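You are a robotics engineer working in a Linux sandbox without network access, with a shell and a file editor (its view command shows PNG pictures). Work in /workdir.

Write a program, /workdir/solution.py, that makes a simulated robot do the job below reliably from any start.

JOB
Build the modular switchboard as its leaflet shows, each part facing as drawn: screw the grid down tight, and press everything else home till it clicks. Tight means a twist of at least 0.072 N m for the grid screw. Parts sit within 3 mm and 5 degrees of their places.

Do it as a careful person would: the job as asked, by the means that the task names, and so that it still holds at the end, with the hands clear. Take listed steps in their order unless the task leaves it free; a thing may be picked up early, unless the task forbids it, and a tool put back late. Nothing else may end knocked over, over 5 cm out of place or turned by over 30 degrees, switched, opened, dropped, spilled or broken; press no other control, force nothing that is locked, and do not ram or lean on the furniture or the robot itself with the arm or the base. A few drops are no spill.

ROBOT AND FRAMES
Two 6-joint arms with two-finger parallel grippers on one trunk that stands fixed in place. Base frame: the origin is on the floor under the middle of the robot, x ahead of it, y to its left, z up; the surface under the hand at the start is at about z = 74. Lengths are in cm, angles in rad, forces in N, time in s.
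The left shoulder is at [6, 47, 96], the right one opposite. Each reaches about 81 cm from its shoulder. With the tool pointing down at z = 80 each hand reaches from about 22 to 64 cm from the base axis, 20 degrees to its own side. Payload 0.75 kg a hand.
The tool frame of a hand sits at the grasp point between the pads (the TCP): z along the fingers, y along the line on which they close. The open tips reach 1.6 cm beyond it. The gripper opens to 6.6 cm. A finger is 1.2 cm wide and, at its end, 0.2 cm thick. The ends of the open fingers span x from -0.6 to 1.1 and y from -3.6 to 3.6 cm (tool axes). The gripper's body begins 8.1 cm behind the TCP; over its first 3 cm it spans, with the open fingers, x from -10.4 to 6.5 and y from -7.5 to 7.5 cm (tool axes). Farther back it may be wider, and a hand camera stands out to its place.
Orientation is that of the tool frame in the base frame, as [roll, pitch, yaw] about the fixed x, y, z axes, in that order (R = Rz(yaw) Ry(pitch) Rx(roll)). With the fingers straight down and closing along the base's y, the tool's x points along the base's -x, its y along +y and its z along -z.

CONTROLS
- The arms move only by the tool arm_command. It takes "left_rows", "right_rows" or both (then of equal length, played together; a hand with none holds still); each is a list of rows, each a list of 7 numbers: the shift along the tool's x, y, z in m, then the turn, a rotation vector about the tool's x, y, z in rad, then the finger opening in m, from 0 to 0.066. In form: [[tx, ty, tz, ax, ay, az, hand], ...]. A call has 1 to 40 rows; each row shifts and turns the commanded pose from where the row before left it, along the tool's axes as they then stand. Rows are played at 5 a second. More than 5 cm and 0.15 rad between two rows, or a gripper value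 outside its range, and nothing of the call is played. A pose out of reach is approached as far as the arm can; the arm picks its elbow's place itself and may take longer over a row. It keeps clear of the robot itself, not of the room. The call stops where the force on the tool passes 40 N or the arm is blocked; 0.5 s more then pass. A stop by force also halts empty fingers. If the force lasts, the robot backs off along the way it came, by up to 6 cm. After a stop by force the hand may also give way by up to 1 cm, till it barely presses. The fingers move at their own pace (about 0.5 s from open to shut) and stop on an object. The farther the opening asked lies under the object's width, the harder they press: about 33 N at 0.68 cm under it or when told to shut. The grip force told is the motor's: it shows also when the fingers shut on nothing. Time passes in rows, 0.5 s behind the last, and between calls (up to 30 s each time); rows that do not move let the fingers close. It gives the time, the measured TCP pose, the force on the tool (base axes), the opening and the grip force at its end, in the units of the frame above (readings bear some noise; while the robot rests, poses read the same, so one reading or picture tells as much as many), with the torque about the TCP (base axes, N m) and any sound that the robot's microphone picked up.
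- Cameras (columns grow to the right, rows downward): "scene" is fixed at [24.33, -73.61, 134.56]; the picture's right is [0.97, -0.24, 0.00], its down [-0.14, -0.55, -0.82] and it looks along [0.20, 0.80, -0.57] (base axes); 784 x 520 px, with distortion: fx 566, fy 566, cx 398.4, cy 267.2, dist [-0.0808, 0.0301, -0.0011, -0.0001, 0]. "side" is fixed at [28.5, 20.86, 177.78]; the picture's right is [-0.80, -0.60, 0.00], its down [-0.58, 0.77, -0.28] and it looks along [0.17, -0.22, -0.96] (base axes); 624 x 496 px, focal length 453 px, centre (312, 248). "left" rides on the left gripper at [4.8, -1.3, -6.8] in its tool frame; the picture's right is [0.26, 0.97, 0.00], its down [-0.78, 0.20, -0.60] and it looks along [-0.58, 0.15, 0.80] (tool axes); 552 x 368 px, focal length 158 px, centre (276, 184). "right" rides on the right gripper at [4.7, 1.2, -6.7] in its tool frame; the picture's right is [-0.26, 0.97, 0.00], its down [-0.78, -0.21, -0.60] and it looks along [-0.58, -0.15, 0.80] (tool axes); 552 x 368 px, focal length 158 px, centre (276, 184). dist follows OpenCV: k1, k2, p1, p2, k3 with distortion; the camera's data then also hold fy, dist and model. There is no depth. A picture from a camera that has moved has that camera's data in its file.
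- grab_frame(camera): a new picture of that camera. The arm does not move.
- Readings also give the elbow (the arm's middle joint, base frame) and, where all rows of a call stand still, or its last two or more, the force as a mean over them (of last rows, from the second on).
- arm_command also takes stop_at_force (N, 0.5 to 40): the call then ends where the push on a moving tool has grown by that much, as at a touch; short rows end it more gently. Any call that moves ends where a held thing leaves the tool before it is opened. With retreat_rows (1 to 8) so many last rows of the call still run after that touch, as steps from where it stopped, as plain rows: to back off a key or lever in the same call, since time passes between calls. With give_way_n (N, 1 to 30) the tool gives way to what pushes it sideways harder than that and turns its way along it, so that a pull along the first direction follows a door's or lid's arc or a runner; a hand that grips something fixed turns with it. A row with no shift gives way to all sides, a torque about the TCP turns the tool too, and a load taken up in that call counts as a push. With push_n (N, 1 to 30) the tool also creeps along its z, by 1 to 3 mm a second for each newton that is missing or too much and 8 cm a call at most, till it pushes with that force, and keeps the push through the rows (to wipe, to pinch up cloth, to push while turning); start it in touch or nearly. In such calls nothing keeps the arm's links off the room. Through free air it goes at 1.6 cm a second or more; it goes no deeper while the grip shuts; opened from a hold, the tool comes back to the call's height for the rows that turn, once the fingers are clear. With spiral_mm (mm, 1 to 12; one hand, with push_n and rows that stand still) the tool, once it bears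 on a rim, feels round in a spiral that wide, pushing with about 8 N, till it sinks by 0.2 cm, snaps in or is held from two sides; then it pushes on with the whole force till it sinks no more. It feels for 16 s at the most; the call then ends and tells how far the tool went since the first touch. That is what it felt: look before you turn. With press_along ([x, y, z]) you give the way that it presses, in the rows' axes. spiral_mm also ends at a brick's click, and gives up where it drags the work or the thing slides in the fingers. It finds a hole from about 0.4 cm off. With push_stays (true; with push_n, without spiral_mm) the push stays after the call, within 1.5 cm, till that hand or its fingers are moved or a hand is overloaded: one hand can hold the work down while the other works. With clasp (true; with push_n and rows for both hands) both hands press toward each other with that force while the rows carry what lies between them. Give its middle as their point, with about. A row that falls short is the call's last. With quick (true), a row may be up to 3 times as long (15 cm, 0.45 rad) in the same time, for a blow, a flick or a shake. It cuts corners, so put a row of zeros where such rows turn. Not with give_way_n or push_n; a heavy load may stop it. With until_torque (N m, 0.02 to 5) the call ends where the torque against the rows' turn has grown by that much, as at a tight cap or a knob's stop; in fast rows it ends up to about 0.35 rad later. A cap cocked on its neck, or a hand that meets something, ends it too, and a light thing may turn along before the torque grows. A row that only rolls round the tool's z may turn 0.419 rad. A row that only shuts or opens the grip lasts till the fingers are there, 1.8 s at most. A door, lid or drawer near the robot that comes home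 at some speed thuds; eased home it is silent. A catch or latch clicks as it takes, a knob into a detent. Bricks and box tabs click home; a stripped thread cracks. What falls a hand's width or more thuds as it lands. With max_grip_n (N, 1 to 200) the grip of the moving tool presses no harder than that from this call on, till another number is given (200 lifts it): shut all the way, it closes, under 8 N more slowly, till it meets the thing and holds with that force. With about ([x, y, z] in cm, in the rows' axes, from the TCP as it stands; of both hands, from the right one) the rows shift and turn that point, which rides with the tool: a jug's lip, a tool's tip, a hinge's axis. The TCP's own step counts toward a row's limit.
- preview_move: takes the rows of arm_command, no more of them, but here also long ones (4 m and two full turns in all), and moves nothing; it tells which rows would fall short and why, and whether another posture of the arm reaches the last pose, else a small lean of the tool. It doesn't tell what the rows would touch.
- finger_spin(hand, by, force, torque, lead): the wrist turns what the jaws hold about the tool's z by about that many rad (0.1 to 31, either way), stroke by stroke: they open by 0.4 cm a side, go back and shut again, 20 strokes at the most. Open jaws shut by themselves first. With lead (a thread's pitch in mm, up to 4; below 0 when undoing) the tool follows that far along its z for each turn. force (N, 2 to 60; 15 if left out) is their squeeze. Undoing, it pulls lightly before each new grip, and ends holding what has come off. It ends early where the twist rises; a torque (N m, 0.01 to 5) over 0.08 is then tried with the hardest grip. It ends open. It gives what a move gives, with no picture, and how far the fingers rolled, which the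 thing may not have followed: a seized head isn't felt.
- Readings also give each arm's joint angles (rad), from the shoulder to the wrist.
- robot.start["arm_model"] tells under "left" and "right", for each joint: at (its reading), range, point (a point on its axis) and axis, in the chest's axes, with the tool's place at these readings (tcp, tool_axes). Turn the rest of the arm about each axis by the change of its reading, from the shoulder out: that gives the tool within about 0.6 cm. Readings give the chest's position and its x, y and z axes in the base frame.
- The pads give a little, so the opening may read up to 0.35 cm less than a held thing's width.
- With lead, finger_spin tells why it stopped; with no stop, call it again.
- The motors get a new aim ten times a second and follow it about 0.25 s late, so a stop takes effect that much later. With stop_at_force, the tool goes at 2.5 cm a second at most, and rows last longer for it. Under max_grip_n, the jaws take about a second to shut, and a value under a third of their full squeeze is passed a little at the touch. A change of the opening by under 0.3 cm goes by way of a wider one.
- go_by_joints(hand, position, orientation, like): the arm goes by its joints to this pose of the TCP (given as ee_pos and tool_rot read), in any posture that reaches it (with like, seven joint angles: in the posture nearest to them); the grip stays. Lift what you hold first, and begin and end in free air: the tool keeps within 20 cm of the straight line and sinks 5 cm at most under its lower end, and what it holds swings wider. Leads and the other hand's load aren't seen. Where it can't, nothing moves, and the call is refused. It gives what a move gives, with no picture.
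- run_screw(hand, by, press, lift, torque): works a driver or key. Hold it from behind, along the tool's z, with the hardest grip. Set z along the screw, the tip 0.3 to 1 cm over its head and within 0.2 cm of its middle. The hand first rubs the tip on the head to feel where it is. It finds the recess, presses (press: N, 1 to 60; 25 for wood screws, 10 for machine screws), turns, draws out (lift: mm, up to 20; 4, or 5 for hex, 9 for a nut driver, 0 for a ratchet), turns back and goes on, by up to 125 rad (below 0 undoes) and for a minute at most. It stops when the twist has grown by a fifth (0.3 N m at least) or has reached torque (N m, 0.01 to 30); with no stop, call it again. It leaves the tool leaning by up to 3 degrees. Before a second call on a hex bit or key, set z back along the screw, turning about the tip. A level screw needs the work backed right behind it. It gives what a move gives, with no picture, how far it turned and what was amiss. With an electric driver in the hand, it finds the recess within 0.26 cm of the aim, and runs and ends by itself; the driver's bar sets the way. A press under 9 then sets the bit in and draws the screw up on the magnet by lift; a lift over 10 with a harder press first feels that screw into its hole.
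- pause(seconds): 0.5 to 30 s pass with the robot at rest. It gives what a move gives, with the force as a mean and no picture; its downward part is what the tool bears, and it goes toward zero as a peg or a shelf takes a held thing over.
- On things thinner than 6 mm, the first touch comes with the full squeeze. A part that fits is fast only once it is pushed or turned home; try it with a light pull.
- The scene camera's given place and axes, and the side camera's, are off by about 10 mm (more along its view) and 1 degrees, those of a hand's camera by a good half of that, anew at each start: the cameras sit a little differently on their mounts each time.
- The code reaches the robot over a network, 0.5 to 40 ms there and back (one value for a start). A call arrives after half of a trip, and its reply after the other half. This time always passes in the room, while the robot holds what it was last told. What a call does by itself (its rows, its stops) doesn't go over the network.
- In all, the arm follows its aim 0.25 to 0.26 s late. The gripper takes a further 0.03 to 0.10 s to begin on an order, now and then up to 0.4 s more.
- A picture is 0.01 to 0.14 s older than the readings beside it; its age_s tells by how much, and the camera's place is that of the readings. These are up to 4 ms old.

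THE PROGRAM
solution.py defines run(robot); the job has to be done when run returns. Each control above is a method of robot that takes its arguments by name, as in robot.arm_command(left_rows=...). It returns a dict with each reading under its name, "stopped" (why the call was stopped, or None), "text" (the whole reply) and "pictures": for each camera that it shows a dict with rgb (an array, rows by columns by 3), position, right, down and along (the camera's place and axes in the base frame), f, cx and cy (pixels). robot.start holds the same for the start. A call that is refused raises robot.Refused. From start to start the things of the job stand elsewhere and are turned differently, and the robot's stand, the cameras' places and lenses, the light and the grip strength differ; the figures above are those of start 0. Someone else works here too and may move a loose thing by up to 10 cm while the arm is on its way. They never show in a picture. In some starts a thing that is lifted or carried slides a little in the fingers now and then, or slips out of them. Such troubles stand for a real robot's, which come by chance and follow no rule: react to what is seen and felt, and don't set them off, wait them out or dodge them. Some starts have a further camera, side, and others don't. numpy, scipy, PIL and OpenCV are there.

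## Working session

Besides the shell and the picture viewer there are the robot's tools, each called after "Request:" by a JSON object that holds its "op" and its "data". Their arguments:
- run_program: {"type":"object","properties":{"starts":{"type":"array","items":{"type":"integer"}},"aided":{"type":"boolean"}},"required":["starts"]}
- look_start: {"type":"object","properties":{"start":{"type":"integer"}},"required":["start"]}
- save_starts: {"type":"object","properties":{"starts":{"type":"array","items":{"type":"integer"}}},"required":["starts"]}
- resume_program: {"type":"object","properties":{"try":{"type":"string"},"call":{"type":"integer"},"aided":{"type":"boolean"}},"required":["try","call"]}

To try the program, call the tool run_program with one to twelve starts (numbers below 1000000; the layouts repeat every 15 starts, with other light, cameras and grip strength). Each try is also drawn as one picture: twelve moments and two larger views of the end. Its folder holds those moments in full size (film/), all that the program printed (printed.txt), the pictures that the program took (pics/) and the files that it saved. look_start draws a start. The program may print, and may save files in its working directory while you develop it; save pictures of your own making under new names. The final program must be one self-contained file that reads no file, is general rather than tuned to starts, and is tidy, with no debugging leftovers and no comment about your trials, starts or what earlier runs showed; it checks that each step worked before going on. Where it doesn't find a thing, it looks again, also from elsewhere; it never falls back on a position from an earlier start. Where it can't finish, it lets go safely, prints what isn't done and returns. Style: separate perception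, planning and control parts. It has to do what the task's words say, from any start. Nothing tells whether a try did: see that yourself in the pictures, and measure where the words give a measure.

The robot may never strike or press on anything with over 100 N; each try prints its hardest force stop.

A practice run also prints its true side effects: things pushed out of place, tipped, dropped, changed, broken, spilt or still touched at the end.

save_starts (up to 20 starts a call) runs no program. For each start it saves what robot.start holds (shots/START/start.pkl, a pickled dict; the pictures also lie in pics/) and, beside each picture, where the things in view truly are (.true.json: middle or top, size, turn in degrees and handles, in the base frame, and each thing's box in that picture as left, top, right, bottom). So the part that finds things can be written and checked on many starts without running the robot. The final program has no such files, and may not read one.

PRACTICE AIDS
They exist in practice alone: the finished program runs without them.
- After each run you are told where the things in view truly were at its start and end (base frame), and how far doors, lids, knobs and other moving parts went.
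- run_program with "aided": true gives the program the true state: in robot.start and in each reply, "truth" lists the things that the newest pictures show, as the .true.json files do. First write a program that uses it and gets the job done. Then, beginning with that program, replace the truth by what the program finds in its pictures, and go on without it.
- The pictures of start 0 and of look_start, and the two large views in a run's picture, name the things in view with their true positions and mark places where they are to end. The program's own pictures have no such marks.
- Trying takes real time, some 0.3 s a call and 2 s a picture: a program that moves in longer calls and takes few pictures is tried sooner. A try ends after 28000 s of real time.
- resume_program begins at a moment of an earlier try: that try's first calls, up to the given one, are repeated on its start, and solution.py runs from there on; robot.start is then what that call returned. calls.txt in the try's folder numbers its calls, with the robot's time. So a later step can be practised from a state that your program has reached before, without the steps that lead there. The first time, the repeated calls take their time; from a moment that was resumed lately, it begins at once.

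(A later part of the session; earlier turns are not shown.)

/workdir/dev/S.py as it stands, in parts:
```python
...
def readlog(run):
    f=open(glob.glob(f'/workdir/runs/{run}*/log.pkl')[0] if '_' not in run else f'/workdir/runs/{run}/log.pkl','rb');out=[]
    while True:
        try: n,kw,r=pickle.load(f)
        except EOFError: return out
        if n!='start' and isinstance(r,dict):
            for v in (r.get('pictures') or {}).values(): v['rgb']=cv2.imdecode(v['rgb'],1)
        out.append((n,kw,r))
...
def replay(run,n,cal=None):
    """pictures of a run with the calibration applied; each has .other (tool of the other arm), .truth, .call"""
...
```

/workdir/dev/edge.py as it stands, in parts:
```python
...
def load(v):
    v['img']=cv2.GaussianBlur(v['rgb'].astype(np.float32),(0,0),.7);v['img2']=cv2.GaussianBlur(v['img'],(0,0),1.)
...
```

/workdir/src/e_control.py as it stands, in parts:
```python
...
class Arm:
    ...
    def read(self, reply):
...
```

```bash
cd /workdir && cat src/d_planning.py src/e_control.py src/f_job.py
```

```text
# ======================================================================================
# Planning
# ======================================================================================

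LEANS = lattice(*[np.linspace(-40, 40, 9) * DEG] * 2, [0])
ATTITUDES = np.array([turn(lean) @ turn(roll * Z) @ FINGERS_DOWN for lean in LEANS[length(LEANS) < 43 * DEG]
                      for roll in np.arange(-180, 180, 20) * DEG])


class Failure(Exception):
    """A step did not work."""


def strain(arm, tools):
    """How hard it is for the arm to work finely at these tool poses; infinite where it cannot get there."""
    linkage, q = arm.linkage, arm.calibration.joints(tools)
    spare = (np.minimum(q - linkage.low, linkage.high - q) / [0.1, 0.04, 0.1, 0.1, 0.06, 0.15]).min(-1)
    bend = np.minimum(q[..., 2], (q + arm.calibration.error(q))[..., 2]) - linkage.crank
    stretch = 1 / np.sin(np.maximum(bend, 0.1) / 2)
    cost = 0.5 * np.maximum(stretch - 2, 0) ** 2 + np.maximum(2 - spare, 0) ** 2
    return np.where((spare > 1) & (bend > 0.3) & (q[..., 4] > 0.3) & (abs(q[..., 3]) < 1.6), cost, np.inf)


def clearance(body, tools, things):
    """For each tool pose, the least room between the body (points with their margins) and the things."""
    points, margins = body
    placed = points @ np.swapaxes(tools[..., :3, :3], -1, -2) + tools[..., None, :3, 3]
    room = np.full(placed.shape[:-1], 5.0)
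    for thing in things:
        local = apply(inverse(thing.pose), placed)
        near = ((local > thing.shape.low - 4) & (local < thing.shape.high + 4)).all(-1)
        room[near] = np.minimum(room[near], thing.shape.distance(local[near]))
    return (room - margins).min(-1)


def within_reach(arm, tool):
    """The tool pose, leant towards the shoulder as far as it takes for the arm to reach it."""
    shoulder = apply(arm.calibration.base, arm.linkage.shoulder)
    for _ in range(45):
        if length(tool[:3, 3] - tool[:3, 2] * arm.linkage.hand - shoulder) < arm.linkage.span - 1.2:
            break
        tool = nudged(tool, np.r_[0, 0, 0, DEG * unit(np.cross(shoulder - tool[:3, 3], tool[:3, 2]))])
    return tool


def sweep(arm, start, goal, pace=1.0):
    """Tool poses, a row apart, along a straight line; the last joint turns evenly, within its range."""
    rolls = arm.calibration.joints(np.array([start, goal]))[:, 5]
    swing = unit(np.cross(start[:3, 2], goal[:3, 2])) * np.arccos(np.clip(start[:3, 2] @ goal[:3, 2], -1, 1))
    way = goal[:3, 3] - start[:3, 3]
    count = int(max(length(way) / 3.5, (np.ptp(rolls) + length(swing) + length(way[:2]) / 50) / 0.13) / pace) + 1
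    poses = []
    for fraction in np.arange(1, count) / count:
        pose = within_reach(arm, nudged(start, fraction * np.r_[way, swing]))
        roll = rolls[0] + fraction * (rolls[1] - rolls[0]) - arm.calibration.joints(pose)[5]
        poses.append(pose @ turn(arm.linkage.sense * roll * Z))
    return poses + [goal]


def route(arm, goal, things):
    """The lowest free way to the goal: straight up, across, and straight down."""
    start, body = arm.tool, arm.body()
    tips = [pose[2, 3] for pose in (start, goal)]
    best, best_room = None, 0.3
    for retreat, rise in itertools.product((0, 5, 10), (0, 1.5, 3, 4.5, 6, 8, 10, 13, 16)):
        ends = [within_reach(arm, shift(z=max(min(tips) + rise - pose[2, 3], 0)) @ pose) for pose in (start, goal)]
        stops = [ends[0], *(within_reach(arm, shift(-retreat) @ end) for end in ends if retreat), ends[1]]
        across = [pose for a, b in itertools.pairwise(stops) for pose in sweep(arm, a, b)]
        if np.isinf(strain(arm, np.array(across))).any():
            continue
        room = clearance(body, np.array([ends[0], *across]), things).min()
        if room > best_room + 0.1:
            best, best_room = sweep(arm, start, ends[0], 0.6) + across + sweep(arm, ends[1], goal, 0.5), room
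        if room > 1.8:
            break
    if best is None:
        raise Failure("there is no free way for the arm")
    return best


def viewpoints(arm, target, distance, things):
    """Free tool poses from which the hand camera has the target in the open part of its picture."""
    eye = arm.calibration.mount[:3, 3]
    tools = ATTITUDES.copy()
    tools[:, :3, 3] = target - tools[:, :3, :3] @ (eye + distance * unit(Z - 0.2 * unit(eye * [1, 1, 0])))
    tools = tools[strain(arm, tools) < 2]
    return tools[clearance(arm.body(), tools, things) > 2]


def grasps(kind):
    """Tool poses in the part's frame that hold it, and the part's width between the pads."""
    tools, widths = [], []
    for (point, heading, width), half, pitch in itertools.product(kind.grips, (0, np.pi), range(-180, 180, 9)):
        tools.append(shift(*point) @ turn((heading + half + np.pi / 2) * Z) @ turn(pitch * DEG * Y)
                     @ FINGERS_DOWN @ shift(*-PAD))
        widths.append(width)
    return np.array(tools), np.array(widths)


def posture_cost(arm, tools):
    tilt = np.arccos(np.clip(-tools[..., 2, 2], -1, 1))
    camera_high = np.maximum(tools[..., 2, 0], 0)
    cost = strain(arm, tools) + (tilt / (30 * DEG)) ** 2 + (tools[..., 2, 1] / 0.15) ** 2 + 2 * camera_high
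    return np.where((tilt < 56 * DEG) & (abs(tools[..., 2, 1]) < 0.4), cost, np.inf)


def crowding_cost(arm, tools, opening, things):
    """The cost of the hand's nearness to things while it comes straight down to the tool poses."""
    body = hand_points(min(opening, WIDEST), arm.calibration.mount)
    room = np.min([clearance(body, shift(z=rise) @ tools, things) for rise in (0, 1, 2.5, 4.5)], 0)
    return np.where(room > -0.1, (np.maximum(0.5 - room, 0) / 0.3) ** 2, np.inf)


def grasp_costs(arm, tools, widths, things):
    """For tool poses, the last axis of which runs over the grasps, what it costs to hold the part so."""
    costs = posture_cost(arm, tools)
    for width in set(widths):
        chosen = (costs < 30) & (widths == width)
        costs[chosen] += crowding_cost(arm, tools[chosen], width + FINGER_GAP, things)
    return np.where(costs < 30, costs, np.inf)


FINGER_GAP = 1.1
SIDE_LEANS = np.array([shift(*PAD - 0.014 * abs(lean) * Z) @ turn(lean * DEG * X) @ shift(*-PAD)
                       for lean in (0, -7, 7, -14, 14, -21, 21)])


@dataclass
class Carry:
    arm: object
    take: np.ndarray  # the tool in the part's frame as the fingers close
    held: np.ndarray  # the part in the tool's frame once they have closed
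    width: float
    goal: np.ndarray
    cost: float


def plan_carry(arms, kind, pose, goals, things):
    tools, widths = grasps(kind)
    best = None
    for arm in arms:
        takes = grasp_costs(arm, pose @ tools @ SIDE_LEANS[:, None], widths, things)
        for goal in goals:
            total = takes.min(0) + 1.5 * grasp_costs(arm, goal @ tools, widths, things)
            i = total.argmin()
            if best is None or total[i] < best.cost:
                best = Carry(arm, tools[i] @ SIDE_LEANS[takes[:, i].argmin()], inverse(tools[i]), widths[i], goal, total[i])
    return best
# ======================================================================================
# Control
# ======================================================================================


def camera_pose(shot):
    pose = shift(*shot["position"])
    pose[:3, :3] = Rotation.from_matrix(np.array([shot["right"], shot["down"], shot["along"]]).T).as_matrix()
    return pose


class Arm:
    """Moves one arm in the work frame, and makes up for the sag and the friction of its soft joints."""

    SAG = np.array([0, -11.2, -7.6, -7, -2.4, 0]) / 1000
    FRICTION = np.array([2, 4.5, 4, 3.3, 3.4, 3.2]) / 1000
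    LOAD_FRICTION = np.array([0, 5.7, 4, 0, 2, 0]) / 1000

    def __init__(self, robot, side, sounds):
        self.robot, self.side, self.sounds = robot, side, sounds
        self.linkage = Linkage(robot.start, side)
        self.read(robot.start)
        mount = inverse(self.linkage.pose(self.q)) @ camera_pose(robot.start["pictures"][side])
        self.calibration = Calibration(self.linkage, mount)
        self.aim = self.q  # what the motors were last told; None where the robot has changed that by itself
        self.trim = np.zeros(6)
        self.opening = WIDEST
        self.load = None  # what the hand holds, placed in the tool's frame

    def read(self, reply):
        pose = shift(*reply[self.side + "_ee_pos"])
        pose[:3, :3] = Rotation.from_euler("xyz", reply[self.side + "_tool_rot"]).as_matrix()
        self.q = self.linkage.joints(pose)
        self.width = reply[self.side + "_width"]
        self.stopped = reply.get("stopped")
        self.sounds += (reply.get("heard") or "").replace(",", " ").split()
        self.reply, self.force = reply, np.array(reply[self.side + "_contact_force"])  #dbg
        if reply.get("heard") or self.stopped or 'out of reach' in reply['text']: report(self, '  !')  #dbg

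    @property
    def tool(self):
        return self.calibration.tool(self.q)

    @property
    def rest(self):
        """A pose on the arm's own side, out of the other arm's way."""
        return self.calibration.base @ shift(*self.linkage.shoulder + [29, 0, 10]) @ FINGERS_DOWN

    def body(self):
        """Points on the hand and on what it holds, with their margins."""
        points, margins = hand_points(max(self.width, self.opening), self.calibration.mount)
        if self.load:
            held = apply(self.load.pose, self.load.shape.surface())
            points, margins = np.r_[points, held], np.r_[margins, np.zeros(len(held))]
        return points, margins

    def aims(self, tools):
        """The aims that draw the joints through the tool poses; the first one only takes up the slack."""
        at, aims = self.q, []
        for q in self.calibration.joints(np.array(tools)):
            levers = self.linkage.weight_levers(q)
            pull = np.clip((q - at) / 0.001, -1, 1)
            lead = self.trim + self.SAG * levers + pull * (self.FRICTION + self.LOAD_FRICTION * abs(levers))
            aims += [q + lead] if aims else [at + lead, q + lead]
            at = np.where(abs(pull) < 1, at, q)
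        return aims

    def play(self, steps, **options):
        """Sends rows for these steps in the tool's axes."""
        rows = [[*np.round(np.divide(step, [100, 100, 100, 1, 1, 1]), 7).tolist(), self.opening / 100] for step in steps]
        for first in range(0, len(rows), 40):
            self.read(self.robot.arm_command(**{self.side + "_rows": rows[first:first + 40]}, **options))
            if self.stopped or "push_n" in options:
                self.aim = None
                return

    def follow(self, tools):
        """Runs through the tool poses, one in each row."""
        if self.aim is None:
            self.settle(self.tool, learn=False)
        aims, steps = self.aims(tools), []
        for before, after in itertools.pairwise(map(self.linkage.pose, [self.aim, *aims])):
            step = difference(inverse(before) @ after, shift())
            count = int(max(length(step[:3]) / 4.9, length(step[3:]) / 0.149)) + 1
            steps += [np.r_[apply(turn(-step[3:] * i / count), step[:3]), step[3:]] / count for i in range(count)]
        self.aim = aims[-1]
        self.play(steps)
        if self.stopped:
            raise Failure("the arm was stopped on its way")

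    def settle(self, goal, learn=True):
        """Goes the last millimetres to a pose, by an aim that does not build on earlier ones."""
        self.aim = self.aims([goal])[-1]
        pose = self.linkage.pose(self.aim)
        self.read(self.robot.go_by_joints(hand=self.side, position=pose[:3, 3].tolist(),
                                          orientation=Rotation.from_matrix(pose[:3, :3]).as_euler("xyz").tolist(),
                                          like=np.insert(self.aim, 2, 0).tolist()))
        if learn and length(goal[:3, 3] - self.tool[:3, 3]) < 0.4:
            self.trim = np.clip(self.trim + 0.3 * (self.calibration.joints(goal) - self.q), -0.008, 0.008)

    def go(self, goal, pace=1.0):
        self.follow(sweep(self, self.tool, goal, pace))

    def travel(self, goal, things):
        self.follow(route(self, goal, things))
        self.settle(goal)

    def grip(self, opening, rows=3, **options):
        self.opening = float(np.clip(opening, 0, WIDEST))
        self.play(np.zeros((rows, 6)), **options)

    def push(self, force, rows, **options):
        """Presses straight down."""
        self.play(np.zeros((rows, 6)), push_n=force, press_along=(-self.tool[2, :3]).tolist(), **options)

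    def roll(self, angle, opening, rate=0.4, **options):
        """Sets the grip, and then turns the last joint alone."""
        if self.aim is None:
            self.settle(self.tool, learn=False)
        self.opening, count = opening, int(abs(angle) / rate) + 1
        self.aim = self.aim + self.linkage.sense * angle * np.eye(6)[5]
        self.play([np.zeros(6)] * 2 + [np.eye(6)[5] * angle / count] * count, **options)

    def picture(self):
        shot = self.robot.grab_frame(camera=self.side)["pictures"][self.side]
        return Picture(shot, self.q, self.width, self.calibration.mount, self.calibration.camera(self.q)[0])
class Job:
    def __init__(self, robot):
        self.robot = robot
        self.sounds = []
        self.arms = [Arm(robot, side, self.sounds) for side in ("left", "right")]
        self.landmarks = [Thing(BOX), Thing(BENCH)]
        self.parts = []

    def things(self, arm):
        return [*self.landmarks, Thing(ROOM), Thing(STAND, arm.calibration.base), Thing(Shape(solids=span((-15,20),(-42,42),(0,4.5))))]

    def look(self, arm):
        picture, calibration = arm.picture(), arm.calibration
        doubt = calibration.doubt(picture.joints)
        blur = picture.focal * np.sqrt(np.trace(doubt[:3, :3]) / picture.eye[2] ** 2 + np.trace(doubt[3:, 3:]))
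        reaches = [reach for reach in (14, 9, 6, 4) if reach < 3 * blur] + [3, 2]
        fit = locate_camera([(picture, self.landmarks)], doubt, reaches)
        say('look', arm.side, blur, fit.found, fit.sought, dd(difference(fit.pose, picture.camera)))  #dbg
        if fit.found > 40 and fit.share > 0.6:
            picture.camera = fit.pose
            calibration.learn_view(picture.joints, fit.pose, fit.information)
        return picture

    def calibrate(self, arm):
        calibration, outward = arm.calibration, np.sign(arm.linkage.shoulder[1])
        for y, pitch in ((38, 0.9), (30, 1.0), (44, 0.8)):
            arm.go(calibration.base @ shift(35, outward * y, 112) @ turn(-pitch * Y) @ FINGERS_DOWN)
            pictures = []
            for opening in (0.8, 3.5, WIDEST):
                arm.grip(opening, 4)
                pictures.append(arm.picture())
            fit = find_mount(pictures)
            say('mount', fit.found, fit.sought, dd(difference(fit.pose, calibration.given_mount)))  #dbg
            if fit.share > 0.8:
                break
        else:
            raise Failure("the camera does not show its fingers")
        calibration.learn_mount(fit.pose, fit.information)
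        for x, y in ((38, 6), (35, -4), (40, 16), (33, 6)):
            arm.go(within_reach(arm, calibration.base @ shift(x, y, 99) @ turn(-outward * 0.3 * X) @ FINGERS_DOWN))
            picture = arm.picture()
            fit = find_box(picture)
            say('box', fit.found, fit.sought)  #dbg
            if fit.found > 120 and fit.share > 0.8:
                break
        else:
            raise Failure("the wall box is not to be seen")
        calibration.learn_view(picture.joints, fit.pose, fit.information)
        for target, distance, limit in [((0, 0), 24, 0.7), ((0, 0), 22, 0.9), ((0, 0), 20, 1.2), ((0, 0), 18, 1.5), ((0, 0), 17, 2), ((-4, 10 * outward), 20, 2), ((0, 0), 16, 2), ((-5, 18 * outward), 20, 2), ((0, 0), 16, 2), ((0, 0), 16, 2)]:
            tools = viewpoints(arm, np.array([*target, BOX_TOP]), distance, self.things(arm))[::3]
            joints = calibration.joints(tools)
            near = length(joints - arm.q) < limit
            doubts = [np.linalg.det(calibration.doubt(q)) for q in joints[near]]
            if doubts:
                arm.travel(tools[near][np.argmax(doubts)], self.things(arm))
                self.look(arm)
        v = calibration.values; say('calibration', np.degrees(v[:6]), np.degrees(v[7:11]), v[12:15], dd(v[15:]))  #dbg

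    def view(self, arm, target, distance=19):
        tools = viewpoints(arm, np.array(target, float), distance, self.things(arm))
        if not len(tools):
            say('no view', target)  #dbg
            return None
        cost = length(arm.calibration.joints(tools) - arm.q) + 4 * length(tools[:, :2, 2])
        arm.travel(tools[cost.argmin()], self.things(arm))
        say('arrived', dd(difference(arm.tool, tools[cost.argmin()])), arm.trim * 1e3)  #dbg
        return self.look(arm)
```

```bash
cd /workdir && cat dev/S.py dev/harness.py dev/x_common.py dev/x1.py dev/build.py dev/last.sh dev/calls.py; ls runs shots shots/0 start0 start0/pics
```

```text
import sys,pickle,json,glob,time,linecache
sys.path.insert(0,'/workdir')
from dev.build import build
from dev.mont import mont
_src=build();open('/tmp/built.py','w').write(_src)
exec(compile(_src,'/tmp/built.py','exec'))
def readlog(run):
    f=open(glob.glob(f'/workdir/runs/{run}*/log.pkl')[0] if '_' not in run else f'/workdir/runs/{run}/log.pkl','rb');out=[]
    while True:
        try: n,kw,r=pickle.load(f)
        except EOFError: return out
        if n!='start' and isinstance(r,dict):
            for v in (r.get('pictures') or {}).values(): v['rgb']=cv2.imdecode(v['rgb'],1)
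        out.append((n,kw,r))
def overlay(pic,things,others=(),sc=2,fingers=False):
    im=cv2.resize(np.clip(pic.rgb,0,255).astype(np.uint8),None,fx=sc,fy=sc,interpolation=cv2.INTER_CUBIC)
    if fingers: cv2.drawContours(im,cv2.findContours(cv2.resize(pic.fingers.astype(np.uint8),None,fx=sc,fy=sc),cv2.RETR_LIST,1)[0],-1,(255,0,255),1)
    for t in things:
        for u in pic.project(edge_points(pic,t,[o for o in (*things,*others) if o is not t],4)[0]): cv2.circle(im,tuple(np.round(((u+.5)*sc-.5)*16).astype(int)),14,(0,255,255),-1,cv2.LINE_AA,4)
    return im
def P4(p,R):
    T=np.eye(4);T[:3,:3]=R;T[:3,3]=p;return T
exec(open('/workdir/dev/x_common.py').read())
class Stub:
    def __init__(s,st): s.start=st
def replay(run,n,cal=None):
    """pictures of a run with the calibration applied; each has .other (tool of the other arm), .truth, .call"""
    st=pickle.load(open(f'/workdir/shots/{n}/start.pkl','rb'));A={s:Arm(Stub(st),s,[]) for s in('left','right')};out=[]
    for a,c in zip(A.values(),pickle.load(open(cal or f'/workdir/dev/cal{n}.pkl','rb'))):
        c['linkage']=a.linkage;a.calibration.__dict__.update(c)
    for i,(name,kw,r) in enumerate(readlog(run)):
        if isinstance(r,str): continue
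        if name!='grab_frame':
            for a in A.values(): a.read(r)
        elif kw['camera'] in A:
            a=A[kw['camera']];a.robot.grab_frame=lambda camera:r
            p=a.picture();p.side=a.side;p.call=i;p.raw=r['pictures'][a.side]['rgb'];p.truth=r.get('truth');p.origin=origin(a);p.other=A['left' if a.side=='right' else 'right'].tool;out.append(p)
    return out
def fitdims(make,dims,groups,reaches=(3,2,2),sig=.15):
    """groups: list of [pictures,pose,cov,others]"""
    from scipy.optimize import least_squares
    keys=list(dims);x0=np.array([dims[k] for k in keys],float);x=x0.copy()
    for reach in reaches:
        O=[];sh=make(**dict(zip(keys,x)))
        for gi,g in enumerate(groups):
            for p in g[0]:
                t=Thing(sh,g[1]);pts,nr=edge_points(p,t,g[3],3)
                if not len(pts): continue
                px,st=nearest_edges(p,p.project(pts),nr,reach);eye=apply(inverse(g[1]),p.eye)
                E=sh.outline(eye);loc=apply(inverse(g[1]),pts);d=E[:,1]-E[:,0]
                fr=np.clip(((loc[:,None]-E[:,0])*d).sum(-1)/(d*d).sum(-1),0,1);idx=length(loc[:,None]-E[:,0]-fr[...,None]*d).argmin(1)
                m=st>6;O.append((gi,p,eye,idx[m],fr[np.arange(len(idx)),idx][m,None],px[m],nr[m]))
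        def res(v):
            sh=make(**dict(zip(keys,v[:len(keys)])));st=v[len(keys):].reshape(-1,6);o=[(v[:len(keys)]-x0)/sig*.3]
            for gi,p,eye,idx,fr,px,nr in O:
                E=sh.outline(eye);o.append(((p.project(apply(nudged(groups[gi][1],st[gi]),E[idx,0]*(1-fr)+E[idx,1]*fr))-px)*nr).sum(1))
            return np.concatenate(o+[s/np.sqrt(np.diag(g[2])) for s,g in zip(st,groups)])
        s=least_squares(res,np.r_[x,np.zeros(6*len(groups))],loss='cauchy',f_scale=.4,max_nfev=8);x=s.x[:len(keys)]
        for g,st in zip(groups,s.x[len(keys):].reshape(-1,6)): g[1]=nudged(g[1],st)
    print({k:round(float(v),2) for k,v in zip(keys,x)},np.median(abs(s.fun)).round(2))
    return make(**dict(zip(keys,x)))
def zoom(pic,things,centre,half=45,sc=4,others=(),gamma=1):
    u=pic.project(np.array(centre,float));M=np.array([[sc,0,(half-u[0])*sc],[0,sc,(half-u[1])*sc]])
    im=cv2.warpAffine(getattr(pic,'raw',None) if hasattr(pic,'raw') else np.clip(pic.rgb,0,255).astype(np.uint8),M,(int(2*half*sc),int(2*half*sc)),flags=cv2.INTER_CUBIC)
    if gamma!=1: im=(255*(im/255.)**gamma).astype(np.uint8)
    for t in things:
        for v in pic.project(edge_points(pic,t,[o for o in (*things,*others) if o is not t],3)[0]): cv2.circle(im,tuple(np.round((M@[*v,1])*16).astype(int)),14,(0,255,255),-1,cv2.LINE_AA,4)
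    return im
def set5(ks=range(6)):
    out=[]
    for d in pickle.load(open('/workdir/dev/set5.pkl','rb')):
        if d['k'] in ks:
            raw=cv2.imdecode(d['png'],1);p=Picture(dict(rgb=raw,f=157.9,cx=276,cy=184),None,d['w'],d['mount'],d['camera']);p.raw=raw;p.k=d['k'];p.truth=d['truth'];p.origin=d['origin'];out.append(p)
    return out
def all_true(n):
    seen=[]
    for f in sorted(glob.glob(f'/workdir/shots/{n}/pics/*.true.json')):
        for t in json.load(open(f))['things']:
            if not any(s['name']==t['name'] and length(np.subtract(s['centre'],t['centre']))<.5 for s in seen): seen.append(t)
    return seen
def views_of(P,kind,far=18):
    V=[]
    for p in P:
        if not p.truth: continue
        parts=true_parts(p.truth,p.origin)
        for t in parts:
            if t.kind is kind and t.tilt<3:
                e=apply(inverse(t.pose),p.eye)-[0,0,kind.shape.high[2]];c=apply(t.pose,kind.shape.surface())
                if length(e)<far and p.shows(c).all() and not p.blocked(c,[o for o in parts if o is not t]).mean()>.1: V.append((length(e),p,t,e,[o for o in parts if o is not t]))
    return sorted(V,key=lambda v:v[0])
import pickle as _pk, time as _time, traceback as _tb
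np.set_printoptions(precision=2,suppress=True,linewidth=220)
_LOG=[];_SAY=[None]
def say(*a):
    a=[round(float(x),2) if isinstance(x,(float,np.floating)) else x for x in a]
    if _SAY[0] is None: print(f'[{len(_LOG)}]',*a)
    elif _SAY[0]:
        with open(_SAY[0],'a') as f: print(f'[{len(_LOG)}]',*a,file=f)
def pp(T): return 'None' if T is None else f'{T[:3,3]} y{np.degrees(yaw_of(T)):.1f} t{np.degrees(tilt_of(T)):.1f}'
def dd(d): return f'{d[:3]}{np.round(np.degrees(d[3:]),1)}'
def report(arm,tag,goal=None):
    r=arm.reply
    extra=[l[:150] for l in r['text'].split('\n') if not l.startswith(('left_','right_','chest','clock','truth','stops so')) and 'joints allow' not in l]
    say(tag,'tip',apply(arm.tool,FINGERTIP) if hasattr(arm,'calibration') else '','' if goal is None else dd(difference(arm.tool,goal)),'F',arm.force,'Tz',r[arm.side+'_ft_torque'][2],'w',arm.width,'g',r[arm.side+'_grip_force'],extra or '',r.get('heard') or '')
class Recorder:
    def __init__(s,robot): s.robot=robot;s.start=robot.start;s.Refused=robot.Refused;s.f=open('log.pkl','wb');_pk.dump(('start',{},dict(robot.start)),s.f);s.truth=robot.start.get('truth')
    def __getattr__(s,name):
        def call(**kw):
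            try: r=getattr(s.robot,name)(**kw)
            except s.robot.Refused as e:
                _LOG.append(name);_pk.dump((name,kw,str(e)),s.f);say('REFUSED',name,e);raise
            q=dict(r)
            if q.get('pictures'): q['pictures']={k:dict(v,rgb=cv2.imencode('.png',np.asarray(v['rgb'],np.uint8))[1]) for k,v in q['pictures'].items()}
            if r.get('truth'): s.truth=r['truth']
            _LOG.append(name);_pk.dump((name,kw,q),s.f);s.f.flush();return r
        return call
_run=globals().get('run')
def run(robot):
    _SAY[0]='say.txt';t=_time.time();c=_time.process_time()
    try: globals().get('experiment',_run)(Recorder(robot))
    except Exception: say(_tb.format_exc());print(_tb.format_exc()[-600:])
    say('real',_time.time()-t,'cpu',_time.process_time()-c)
BOXES={0:(50.2,2),8:(50.2,2),1:(40.2,2),2:(40.2,7),4:(40.2,7),5:(40.2,7),9:(40.2,7),13:(40.2,7),3:(45.2,2),14:(45.2,2),6:(40.2,-3),10:(40.2,-3),7:(40.2,17),11:(45.2,17),12:(40.2,12)}
def origin(arm):
    o=arm.calibration.values[12:15];return np.array([round((o[0]-.2)/5)*5+.2,round((o[1]-2)/5)*5+2,75.2])
def tell(J,name,arm,cam=None):
    if cam: J.robot.grab_frame(camera=cam)
    for t in J.robot.truth:
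        if name in t['name']: say('   truth',t['name'],np.array(t['centre'])-origin(arm),'foot/top',np.array(t['foot_top_z'])-75.2,'yaw',t['yaw']+90,'tilt',t['tilt'])
def kind_of(n):
    for key,k in (('module grid',GRID),('blue',BLUE_BAR),('green',GREEN_BAR),('screw',SCREW),('amber',AMBER),('rocker',ROCKER),('knob',KNOB),('fan',FAN),('red p',RED),('socket',SOCKET),('blank',BLANK),('bell',BELL),('cover',COVER)):
        if key in n: return k
def true_parts(T,o):
    out=[]
    for t in T:
        k=kind_of(t['name'])
        if k: p=Thing(k.shape,shift(*(np.r_[t['centre'][:2],t['foot_top_z'][0]]-o))@turn((t['yaw']+90)*DEG*Z));p.kind=k;p.tilt=t['tilt'];p.name=t['name'];out.append(p)
    return out
def experiment(robot):
    J=Job(robot);L,R=J.arms
    for a in J.arms: a.go(shift(z=4)@a.tool);a.go(a.rest)
    for a,ys in ((L,(8,21,33)),(R,(-3,-15,-25,-35))):
        J.calibrate(a)
        for i,y in enumerate(ys):
            for x in (-10,2,14)[::(-1)**i]:
                if abs(y)>10 or x!=2: J.view(a,(x,y,2))
        a.travel(a.rest,J.things(a))
    _pk.dump([a.calibration.__dict__|{'linkage':None} for a in J.arms],open('cal.pkl','wb'))
    say('calls',len(_LOG))
import sys,glob,re
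def build(extra=None,final=False):
    parts=[open(f).read().rstrip('\n')+'\n' for f in sorted(glob.glob('/workdir/src/[a-z]_*.py'))]
    s='\n\n'.join(parts)
    if final: s=''.join(l for l in s.splitlines(True) if '#dbg' not in l)
    else:
        s+='\n\n'+open('/workdir/dev/harness.py').read()
        for e in extra or []: s+='\n\n'+open(e).read()
    return s
if __name__=='__main__':
    a=sys.argv[1:]
    s=build(final=True) if a==['final'] else build(a)
    compile(s,'solution.py','exec');open('/workdir/solution.py','w').write(s);print(len(s.splitlines()),'lines')
d=$(ls -d /workdir/runs/* | tail -1); echo $d; grep -v -E "${1:- look }" $d/say.txt | cut -c1-${2:-330}
from dev.S import *
LG=readlog(sys.argv[1])
for rg in sys.argv[2:]:
    a,b=map(int,rg.split('-'))
    for i in range(a,b+1):
        n,kw,r=LG[i]
        if n=='grab_frame': continue
        s=kw.get('hand') or ('left' if 'left_rows' in kw else 'right');rows=np.array(kw.get(s+'_rows',[[0]*7]))
        print(i,len(rows),rows[:,:3].sum(0)*100,{k:v for k,v in kw.items() if 'rows' not in k},r[s+'_ee_pos'],np.delete(r[s+'_joint angles'],2),r[s+'_contact_force'],r[s+'_width'],[l for l in r['text'].split('\n') if not l.startswith(('left_','right_','chest','clock','truth','stops so')) and 'joints allow' not in l])
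runs:
002_start6
003_start0
004_start0
004_start5
005_start0
005_start1
005_start5
006_start6
007_start1
008_start1
009_start1
010_start1
011_start0
011_start1
012_start1
013_start1
014_start1
015_start1
016_start1
017_start1
018_start1
019_start1
020_start1
021_start1
022_start1
023_start1
024_start0
024_start1
024_start5
025_start15
025_start17
025_start18
025_start21
025_start22
025_start26
025_start27
025_start40

shots:
0
1
10
11
12
13
14
15
16
17
18
19
2
3
4
5
6
7
8
9

shots/0:
pics
start.pkl

start0:
pics

start0/pics:
000_left.json
000_left.png
000_right.json
000_right.png
000_scene.json
000_scene.png
000_side.json
000_side.png
```

View /workdir/start0/pics/000_scene.png

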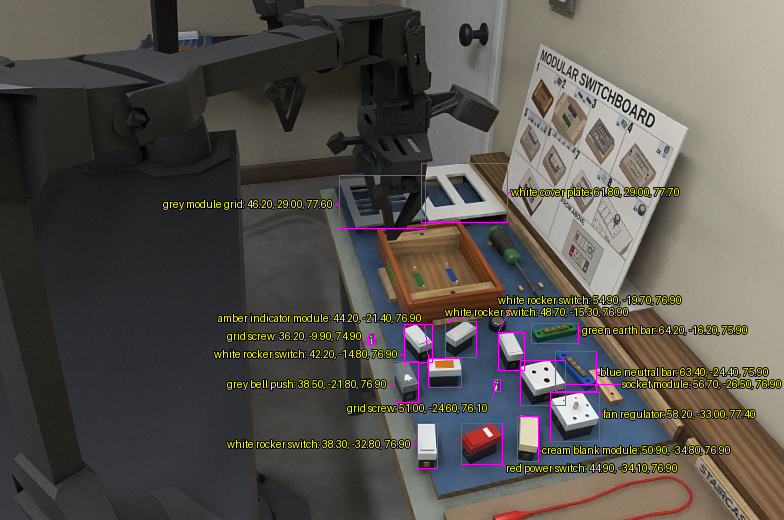

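```bash
cd /workdir && cut -c1-150 runs/025_start15/say.txt | head -90; grep -h calibration runs/025_*/say.txt | cut -c1-220
```

```text
[11] mount 123 124 [ 0.82  0.06 -0.95][ 0.   0.7 -0.5]
[13] box 213 241
[16] look left 3.99 237 242 [ 0.   -0.44  0.08][ 0.4  0.5 -0.1]
[19] look left 2.51 213 225 [ 0.   -0.08  0.06][0.1 0.1 0.2]
[22] look left 2.87 207 215 [-0.07 -0.07  0.09][ 0.2 -0.2  0.1]
[25] look left 2.17 205 209 [ 0.02 -0.1  -0.  ][0.2 0.2 0.3]
[28] look left 2.36 297 318 [ 0.01 -0.19  0.12][ 0.2 -0.2 -0.1]
[31] look left 1.95 190 194 [-0.05 -0.11  0.11][-0.  -0.1  0. ]
[34] look left 1.91 240 267 [-0.04 -0.02 -0.01][ 0.1 -0.1 -0. ]
[37] look left 1.86 108 109 [-0.07 -0.01  0.12][0.1 0.1 0. ]
[40] look left 1.81 257 260 [ 0.01 -0.02  0.02][ 0.1  0.  -0. ]
[43] look left 1.94 240 252 [-0.01  0.01  0.  ][ 0.1 -0.1  0.1]
[43] calibration [ 0.83 -0.   -0.5  -1.53 -1.07  0.99] [ 0.01  0.35  0.19 -0.13] [50.46  1.8  75.28] [ 0.83  0.12 -0.96][ 0.2  0.8 -0.3]
[45] arrived [-0.06  0.04 -0.02][ 0.1  0.2 -0.2] [-0.03  0.54 -2.15 -1.58  1.32  2.58]
[46] look left 1.63 218 229 [-0.01 -0.09 -0.06][0.1 0.1 0. ]
[48] arrived [ 0.   -0.02 -0.03][ 0.1 -0.   0.3] [-0.6   0.37 -1.98  0.45  1.48 -0.13]
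[49] look left 1.81 78 78 [-0.03  0.05 -0.01][ 0.2  0.1 -0.1]
[51] arrived [-0.03 -0.1  -0.11][-0.1  0.   0.1] [-1.07 -0.21 -1.98  0.28  1.95 -1.49]
[52] look left 1.69 21 24 [-0.01  0.01 -0.02][ 0.1 -0.  -0.1]
[54] arrived [ 0.03  0.12 -0.04][0.2 0.1 0.2] [-0.62 -0.79 -1.35  0.87  0.95 -2.15]
[55] look left 1.61 73 84 [-0.03  0.    0.  ][ 0.1  0.1 -0.1]
[57] arrived [ 0.06 -0.01  0.04][ 0.   0.2 -0.1] [-0.23 -1.69  0.56  0.41 -1.05 -0.86]
[58] look left 1.62 145 153 [-0.04 -0.03  0.09][ 0.2 -0.  -0.1]
[60] arrived [ 0.   -0.03  0.02][-0.3 -0.2  0. ] [ 0.28 -0.84 -0.54 -1.14  0.77  0.21]
[61] look left 1.65 46 46 [-0.04  0.02  0.02][ 0.1  0.1 -0. ]
[63] arrived [0.01 0.01 0.1 ][-0.1 -0.1 -0.2] [ 0.5  -0.18 -0.61 -1.52  0.66  1.35]
[64] look left 1.59 36 43 [0.   0.02 0.01][ 0.1  0.1 -0.1]
[66] arrived [ 0.1  -0.05  0.15][-0.1 -0.4  0. ] [ 0.45  0.42 -0.5  -1.75  1.95  1.06]
[67] look left 1.63 15 17 [-0.01  0.04  0.01][ 0.2 -0.   0. ]
[76] mount 141 141 [ 0.31 -0.43 -0.31][ 0.6 -0.   0.5]
[78] box 186 208
[81] look right 4.57 211 220 [-0.03 -0.32  0.03][-0.2  0.8  0.1]
[84] look right 2.74 230 239 [ 0.1  -0.21  0.17][ 0.5 -0.  -0.1]
[87] look right 2.4 261 264 [ 0.18 -0.26  0.14][ 0.8 -0.4 -0.1]
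[90] look right 2.11 255 269 [ 0.06 -0.02  0.09][0.  0.1 0.4]
[93] look right 2.24 138 149 [-0.01 -0.17 -0.18][ 0.1 -0.2 -0.1]
[96] look right 2.14 201 206 [-0.08 -0.07  0.04][ 0.2 -0.5  0.1]
[99] look right 2.02 96 105 [ 0.07 -0.17 -0.14][-0.2 -0.  -0.2]
[102] look right 1.92 189 197 [-0.07 -0.03 -0.01][ 0.1 -0.1  0.1]
[105] look right 1.77 229 246 [ 0.06 -0.    0.03][ 0. -0. -0.]
[105] calibration [-0.63  0.45 -0.14  1.42 -0.35 -1.92] [ 0.01 -0.17 -0.07  0.23] [50.55  1.99 74.85] [ 0.32 -0.39 -0.33][ 0.7 -0.1  0.5]
[107] arrived [-0.02 -0.03 -0.02][-0.2 -0.1  0.2] [ 0.2   1.26 -1.98  3.23  1.53 -0.85]
[108] look right 1.6 177 194 [-0.02 -0.04 -0.01][ 0.  -0.1 -0. ]
[110] arrived [0.03 0.01 0.06][ 0.2  0.2 -0.2] [ 0.58  0.73 -0.08  1.45  0.2  -0.71]
[111] look right 1.69 145 155 [0.04 0.03 0.01][ 0.1 -0.2  0.1]
[113] arrived [ 0.   -0.01 -0.15][-0.   0.5 -0.1] [ 0.99 -2.13  4.53 -0.15 -3.73  0.13]
[114] look right 1.61 134 154 [0.08 0.02 0.09][ 0.1 -0.3  0.1]
[116] arrived [-0.14  0.1  -0.06][-0.1  0.1 -0.1] [ 0.16 -2.06  3.78 -0.21 -3.73 -1.  ]
[117] look right 1.58 174 196 [ 0.06 -0.03  0.04][-0.  -0.2  0.1]
[119] arrived [-0.07 -0.07  0.01][-0.1  0.1  0.1] [ 0.21 -1.47  2.86 -0.3  -3.97 -0.45]
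[120] look right 1.61 74 82 [ 0.01 -0.05 -0.01][-0.1 -0.1  0. ]
[122] arrived [-0.06 -0.01 -0.05][ 0.1 -0.2 -0.2] [-0.03 -0.55  0.82 -0.14 -1.59 -1.7 ]
[123] look right 1.64 49 62 [ 0.01 -0.01  0.01][-0.1 -0.1 -0. ]
[125] arrived [0.03 0.05 0.03][-0.2 -0.1 -0. ] [-0.63 -0.96  1.81  1.03 -2.11 -2.68]
[126] look right 1.58 88 98 [ 0.01 -0.01  0.04][ 0.  -0.1  0.1]
[128] arrived [-0.   -0.07  0.15][ 0.1 -0.2  0.1] [-0.24  1.2  -0.94  0.77 -0.29 -1.7 ]
[129] look right 1.56 98 108 [0.1  0.02 0.09][ 0.1 -0.1 -0. ]
[131] arrived [ 0.03 -0.06 -0.04][0.1 0.2 0. ] [ 0.33  0.1   0.83  0.03 -2.   -0.87]
[132] look right 1.58 47 48 [ 0.05 -0.    0.03][ 0.1 -0.1  0. ]
[134] arrived [ 0.07  0.07 -0.02][ 0.  -0.1  0.1] [-0.03 -0.57  1.71  0.09 -1.79 -0.61]
[135] look right 1.59 62 69 [ 0.   -0.02  0.  ][-0.  -0.1 -0. ]
[137] arrived [ 0.05 -0.03 -0.  ][0.  0.1 0. ] [ 0.5  -0.97  2.24 -0.23 -2.11  0.14]
[138] look right 1.64 48 51 [ 0.   -0.01  0.  ][-0.  -0.  -0.1]
[140] calls 140
[140] real 147.86 cpu 8.0
[43] calibration [ 0.83 -0.   -0.5  -1.53 -1.07  0.99] [ 0.01  0.35  0.19 -0.13] [50.46  1.8  75.28] [ 0.83  0.12 -0.96][ 0.2  0.8 -0.3]
[105] calibration [-0.63  0.45 -0.14  1.42 -0.35 -1.92] [ 0.01 -0.17 -0.07  0.23] [50.55  1.99 74.85] [ 0.32 -0.39 -0.33][ 0.7 -0.1  0.5]
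[43] calibration [-0.66  0.73 -0.76  1.13 -1.22 -0.38] [-0.03 -0.12  0.05  0.19] [41.07  7.09 74.94] [ 0.75  0.01 -0.21][-0.1  0.   0.1]
[108] calibration [-1.32  0.29  0.29  2.75 -0.85  0.78] [-0.   -0.03  0.06 -0.03] [40.68  6.82 74.63] [-0.29 -0.26  0.32][-0.2  0.1  0.2]
[43] calibration [ 1.35  0.49 -0.84 -3.49 -0.04  2.02] [-0.04  0.03 -0.04 -0.01] [45.33  1.94 75.43] [ 0.11 -0.19  0.34][ 0.3 -0.4  0. ]
[108] calibration [-0.37 -0.03  0.08  1.04 -0.76  3.29] [ 0.05 -0.1   0.02 -0.03] [45.52  1.99 75.  ] [-0.32  0.15  1.  ][0.2 0.3 0.2]
[43] calibration [ 1.11  0.42 -0.2  -2.83 -0.77 -1.95] [-0.07  0.09 -0.01 -0.01] [40.28 -3.04 75.13] [ 0.01 -0.21 -0.32][-0.3 -0.6 -0.4]
[108] calibration [-0.22  0.12 -0.14  0.75 -0.46  2.77] [-0.01  0.11  0.1   0.11] [40.32 -2.98 75.04] [ 0.07  0.69 -0.45][-0.2 -0.2  0.3]
[43] calibration [ 1.77  0.34 -0.1  -6.24 -0.58 -1.  ] [ 0.   -0.07  0.06 -0.06] [40.39 17.57 75.17] [-0.01  0.17 -0.37][-0.5  0.  -0.4]
[108] calibration [-0.14  0.1   0.27  0.26  0.67  2.6 ] [-0.06  0.02  0.1   0.08] [39.84 16.99 75.01] [-0.31 -0.38 -0.55][ 0.3 -0.   0.4]
[43] calibration [-0.71 -0.06  0.24  2.3   0.77  1.7 ] [ 0.01 -0.15 -0.05  0.06] [44.89 16.81 75.07] [0.4  0.42 0.96][ 0.5  0.5 -0.2]
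[108] calibration [ 0.15  0.14 -0.18  0.41 -2.12  1.94] [ 0.   -0.11  0.24 -0.11] [45.89 17.19 75.05] [ 0.56  0.41 -0.34][-0.3 -0.1  0.2]
[43] calibration [ 0.38 -0.15  0.09 -0.52 -1.74  1.81] [-0.04 -0.21  0.31  0.03] [40.75 12.02 75.2 ] [-0.15  0.13 -0.44][-0.3 -0.3 -0.3]
[108] calibration [-0.28  0.25  0.08 -0.01 -0.04 -0.81] [-0.03  0.09  0.02  0.26] [40.3  11.86 74.99] [ 0.13  0.93 -0.78][-0.2  0.  -0. ]
[43] calibration [ 0.02  0.64 -0.44 -1.61  0.17  2.44] [ 0.    0.02 -0.25  0.08] [40.56 -2.8  75.11] [-0.07 -0.1  -0.5 ][-0.4  0.5 -0.3]
[108] calibration [-0.12 -0.04  0.08  0.84 -1.57  1.94] [-0.02  0.11  0.25  0.12] [40.6  -2.94 74.94] [-0.06 -0.02 -0.28][-0.2 -0.2 -0. ]
```

```bash
cd /workdir && cat dev/mont.py && python3 - <<'E'
import re
s=open('dev/S.py').read()
s=s.replace("def replay(run,n,cal=None):","def replay(run,n=None,cal=None):")
s=s.replace("""st=pickle.load(open(f'/workdir/shots/{n}/start.pkl','rb'));A=""","""LG=readlog(run);cal=cal or (f'/workdir/runs/{run}/cal.pkl' if n is None else None)
    st=LG[0][2] if n is None else pickle.load(open(f'/workdir/shots/{n}/start.pkl','rb'));A=""")
s=s.replace("enumerate(readlog(run)):\n        if isinstance(r,str)","enumerate(LG):\n        if isinstance(r,str)")
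open('dev/S.py','w').write(s)
E
cat > dev/t1.py <<'E'
from dev.S import *
P=replay('025_start15')
print([(p.call,p.side[0]) for p in P])
ims=[p.raw for p in P if p.call>110][:9]
im=np.vstack([np.hstack(ims[i:i+3]) for i in (0,3,6)])
cv2.imwrite('v/a.png',im[...,::-1])
E
python3 -m dev.t1
```

```text
import sys
from PIL import Image, ImageDraw
def mont(files,out,cols=2,scale=1.0,rot=False,crop=None):
    ims=[]
    for f in files:
        im=Image.open(f).convert('RGB') if isinstance(f,str) else Image.fromarray(f)
        if crop: im=im.crop(crop)
        if rot: im=im.rotate(180)
        im=im.resize((int(im.width*scale),int(im.height*scale)),Image.LANCZOS)
        if isinstance(f,str): ImageDraw.Draw(im).text((2,2),f.split('/')[-1],fill=(255,255,0))
        ims.append(im)
    w=max(i.width for i in ims);h=max(i.height for i in ims)
    W=Image.new('RGB',(w*cols,h*((len(ims)+cols-1)//cols)))
    for i,im in enumerate(ims): W.paste(im,((i%cols)*w,(i//cols)*h))
    W.save(out)
if __name__=='__main__':
    import argparse
    a=argparse.ArgumentParser();a.add_argument('f',nargs='+');a.add_argument('-o',default='v/m.png');a.add_argument('-c',type=int,default=2);a.add_argument('-s',type=float,default=1);a.add_argument('-r',action='store_true');a.add_argument('-k',type=int,nargs=4)
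    a=a.parse_args();mont(a.f,a.o,a.c,a.s,a.r,a.k)
[(7, 'l'), (9, 'l'), (11, 'l'), (13, 'l'), (16, 'l'), (19, 'l'), (22, 'l'), (25, 'l'), (28, 'l'), (31, 'l'), (34, 'l'), (37, 'l'), (40, 'l'), (43, 'l'), (46, 'l'), (49, 'l'), (52, 'l'), (55, 'l'), (58, 'l'), (61, 'l'), (64, 'l'), (67, 'l'), (72, 'r'), (74, 'r'), (76, 'r'), (78, 'r'), (81, 'r'), (84, 'r'), (87, 'r'), (90, 'r'), (93, 'r'), (96, 'r'), (99, 'r'), (102, 'r'), (105, 'r'), (108, 'r'), (111, 'r'), (114, 'r'), (117, 'r'), (120, 'r'), (123, 'r'), (126, 'r'), (129, 'r'), (132, 'r'), (135, 'r'), (138, 'r')]
```

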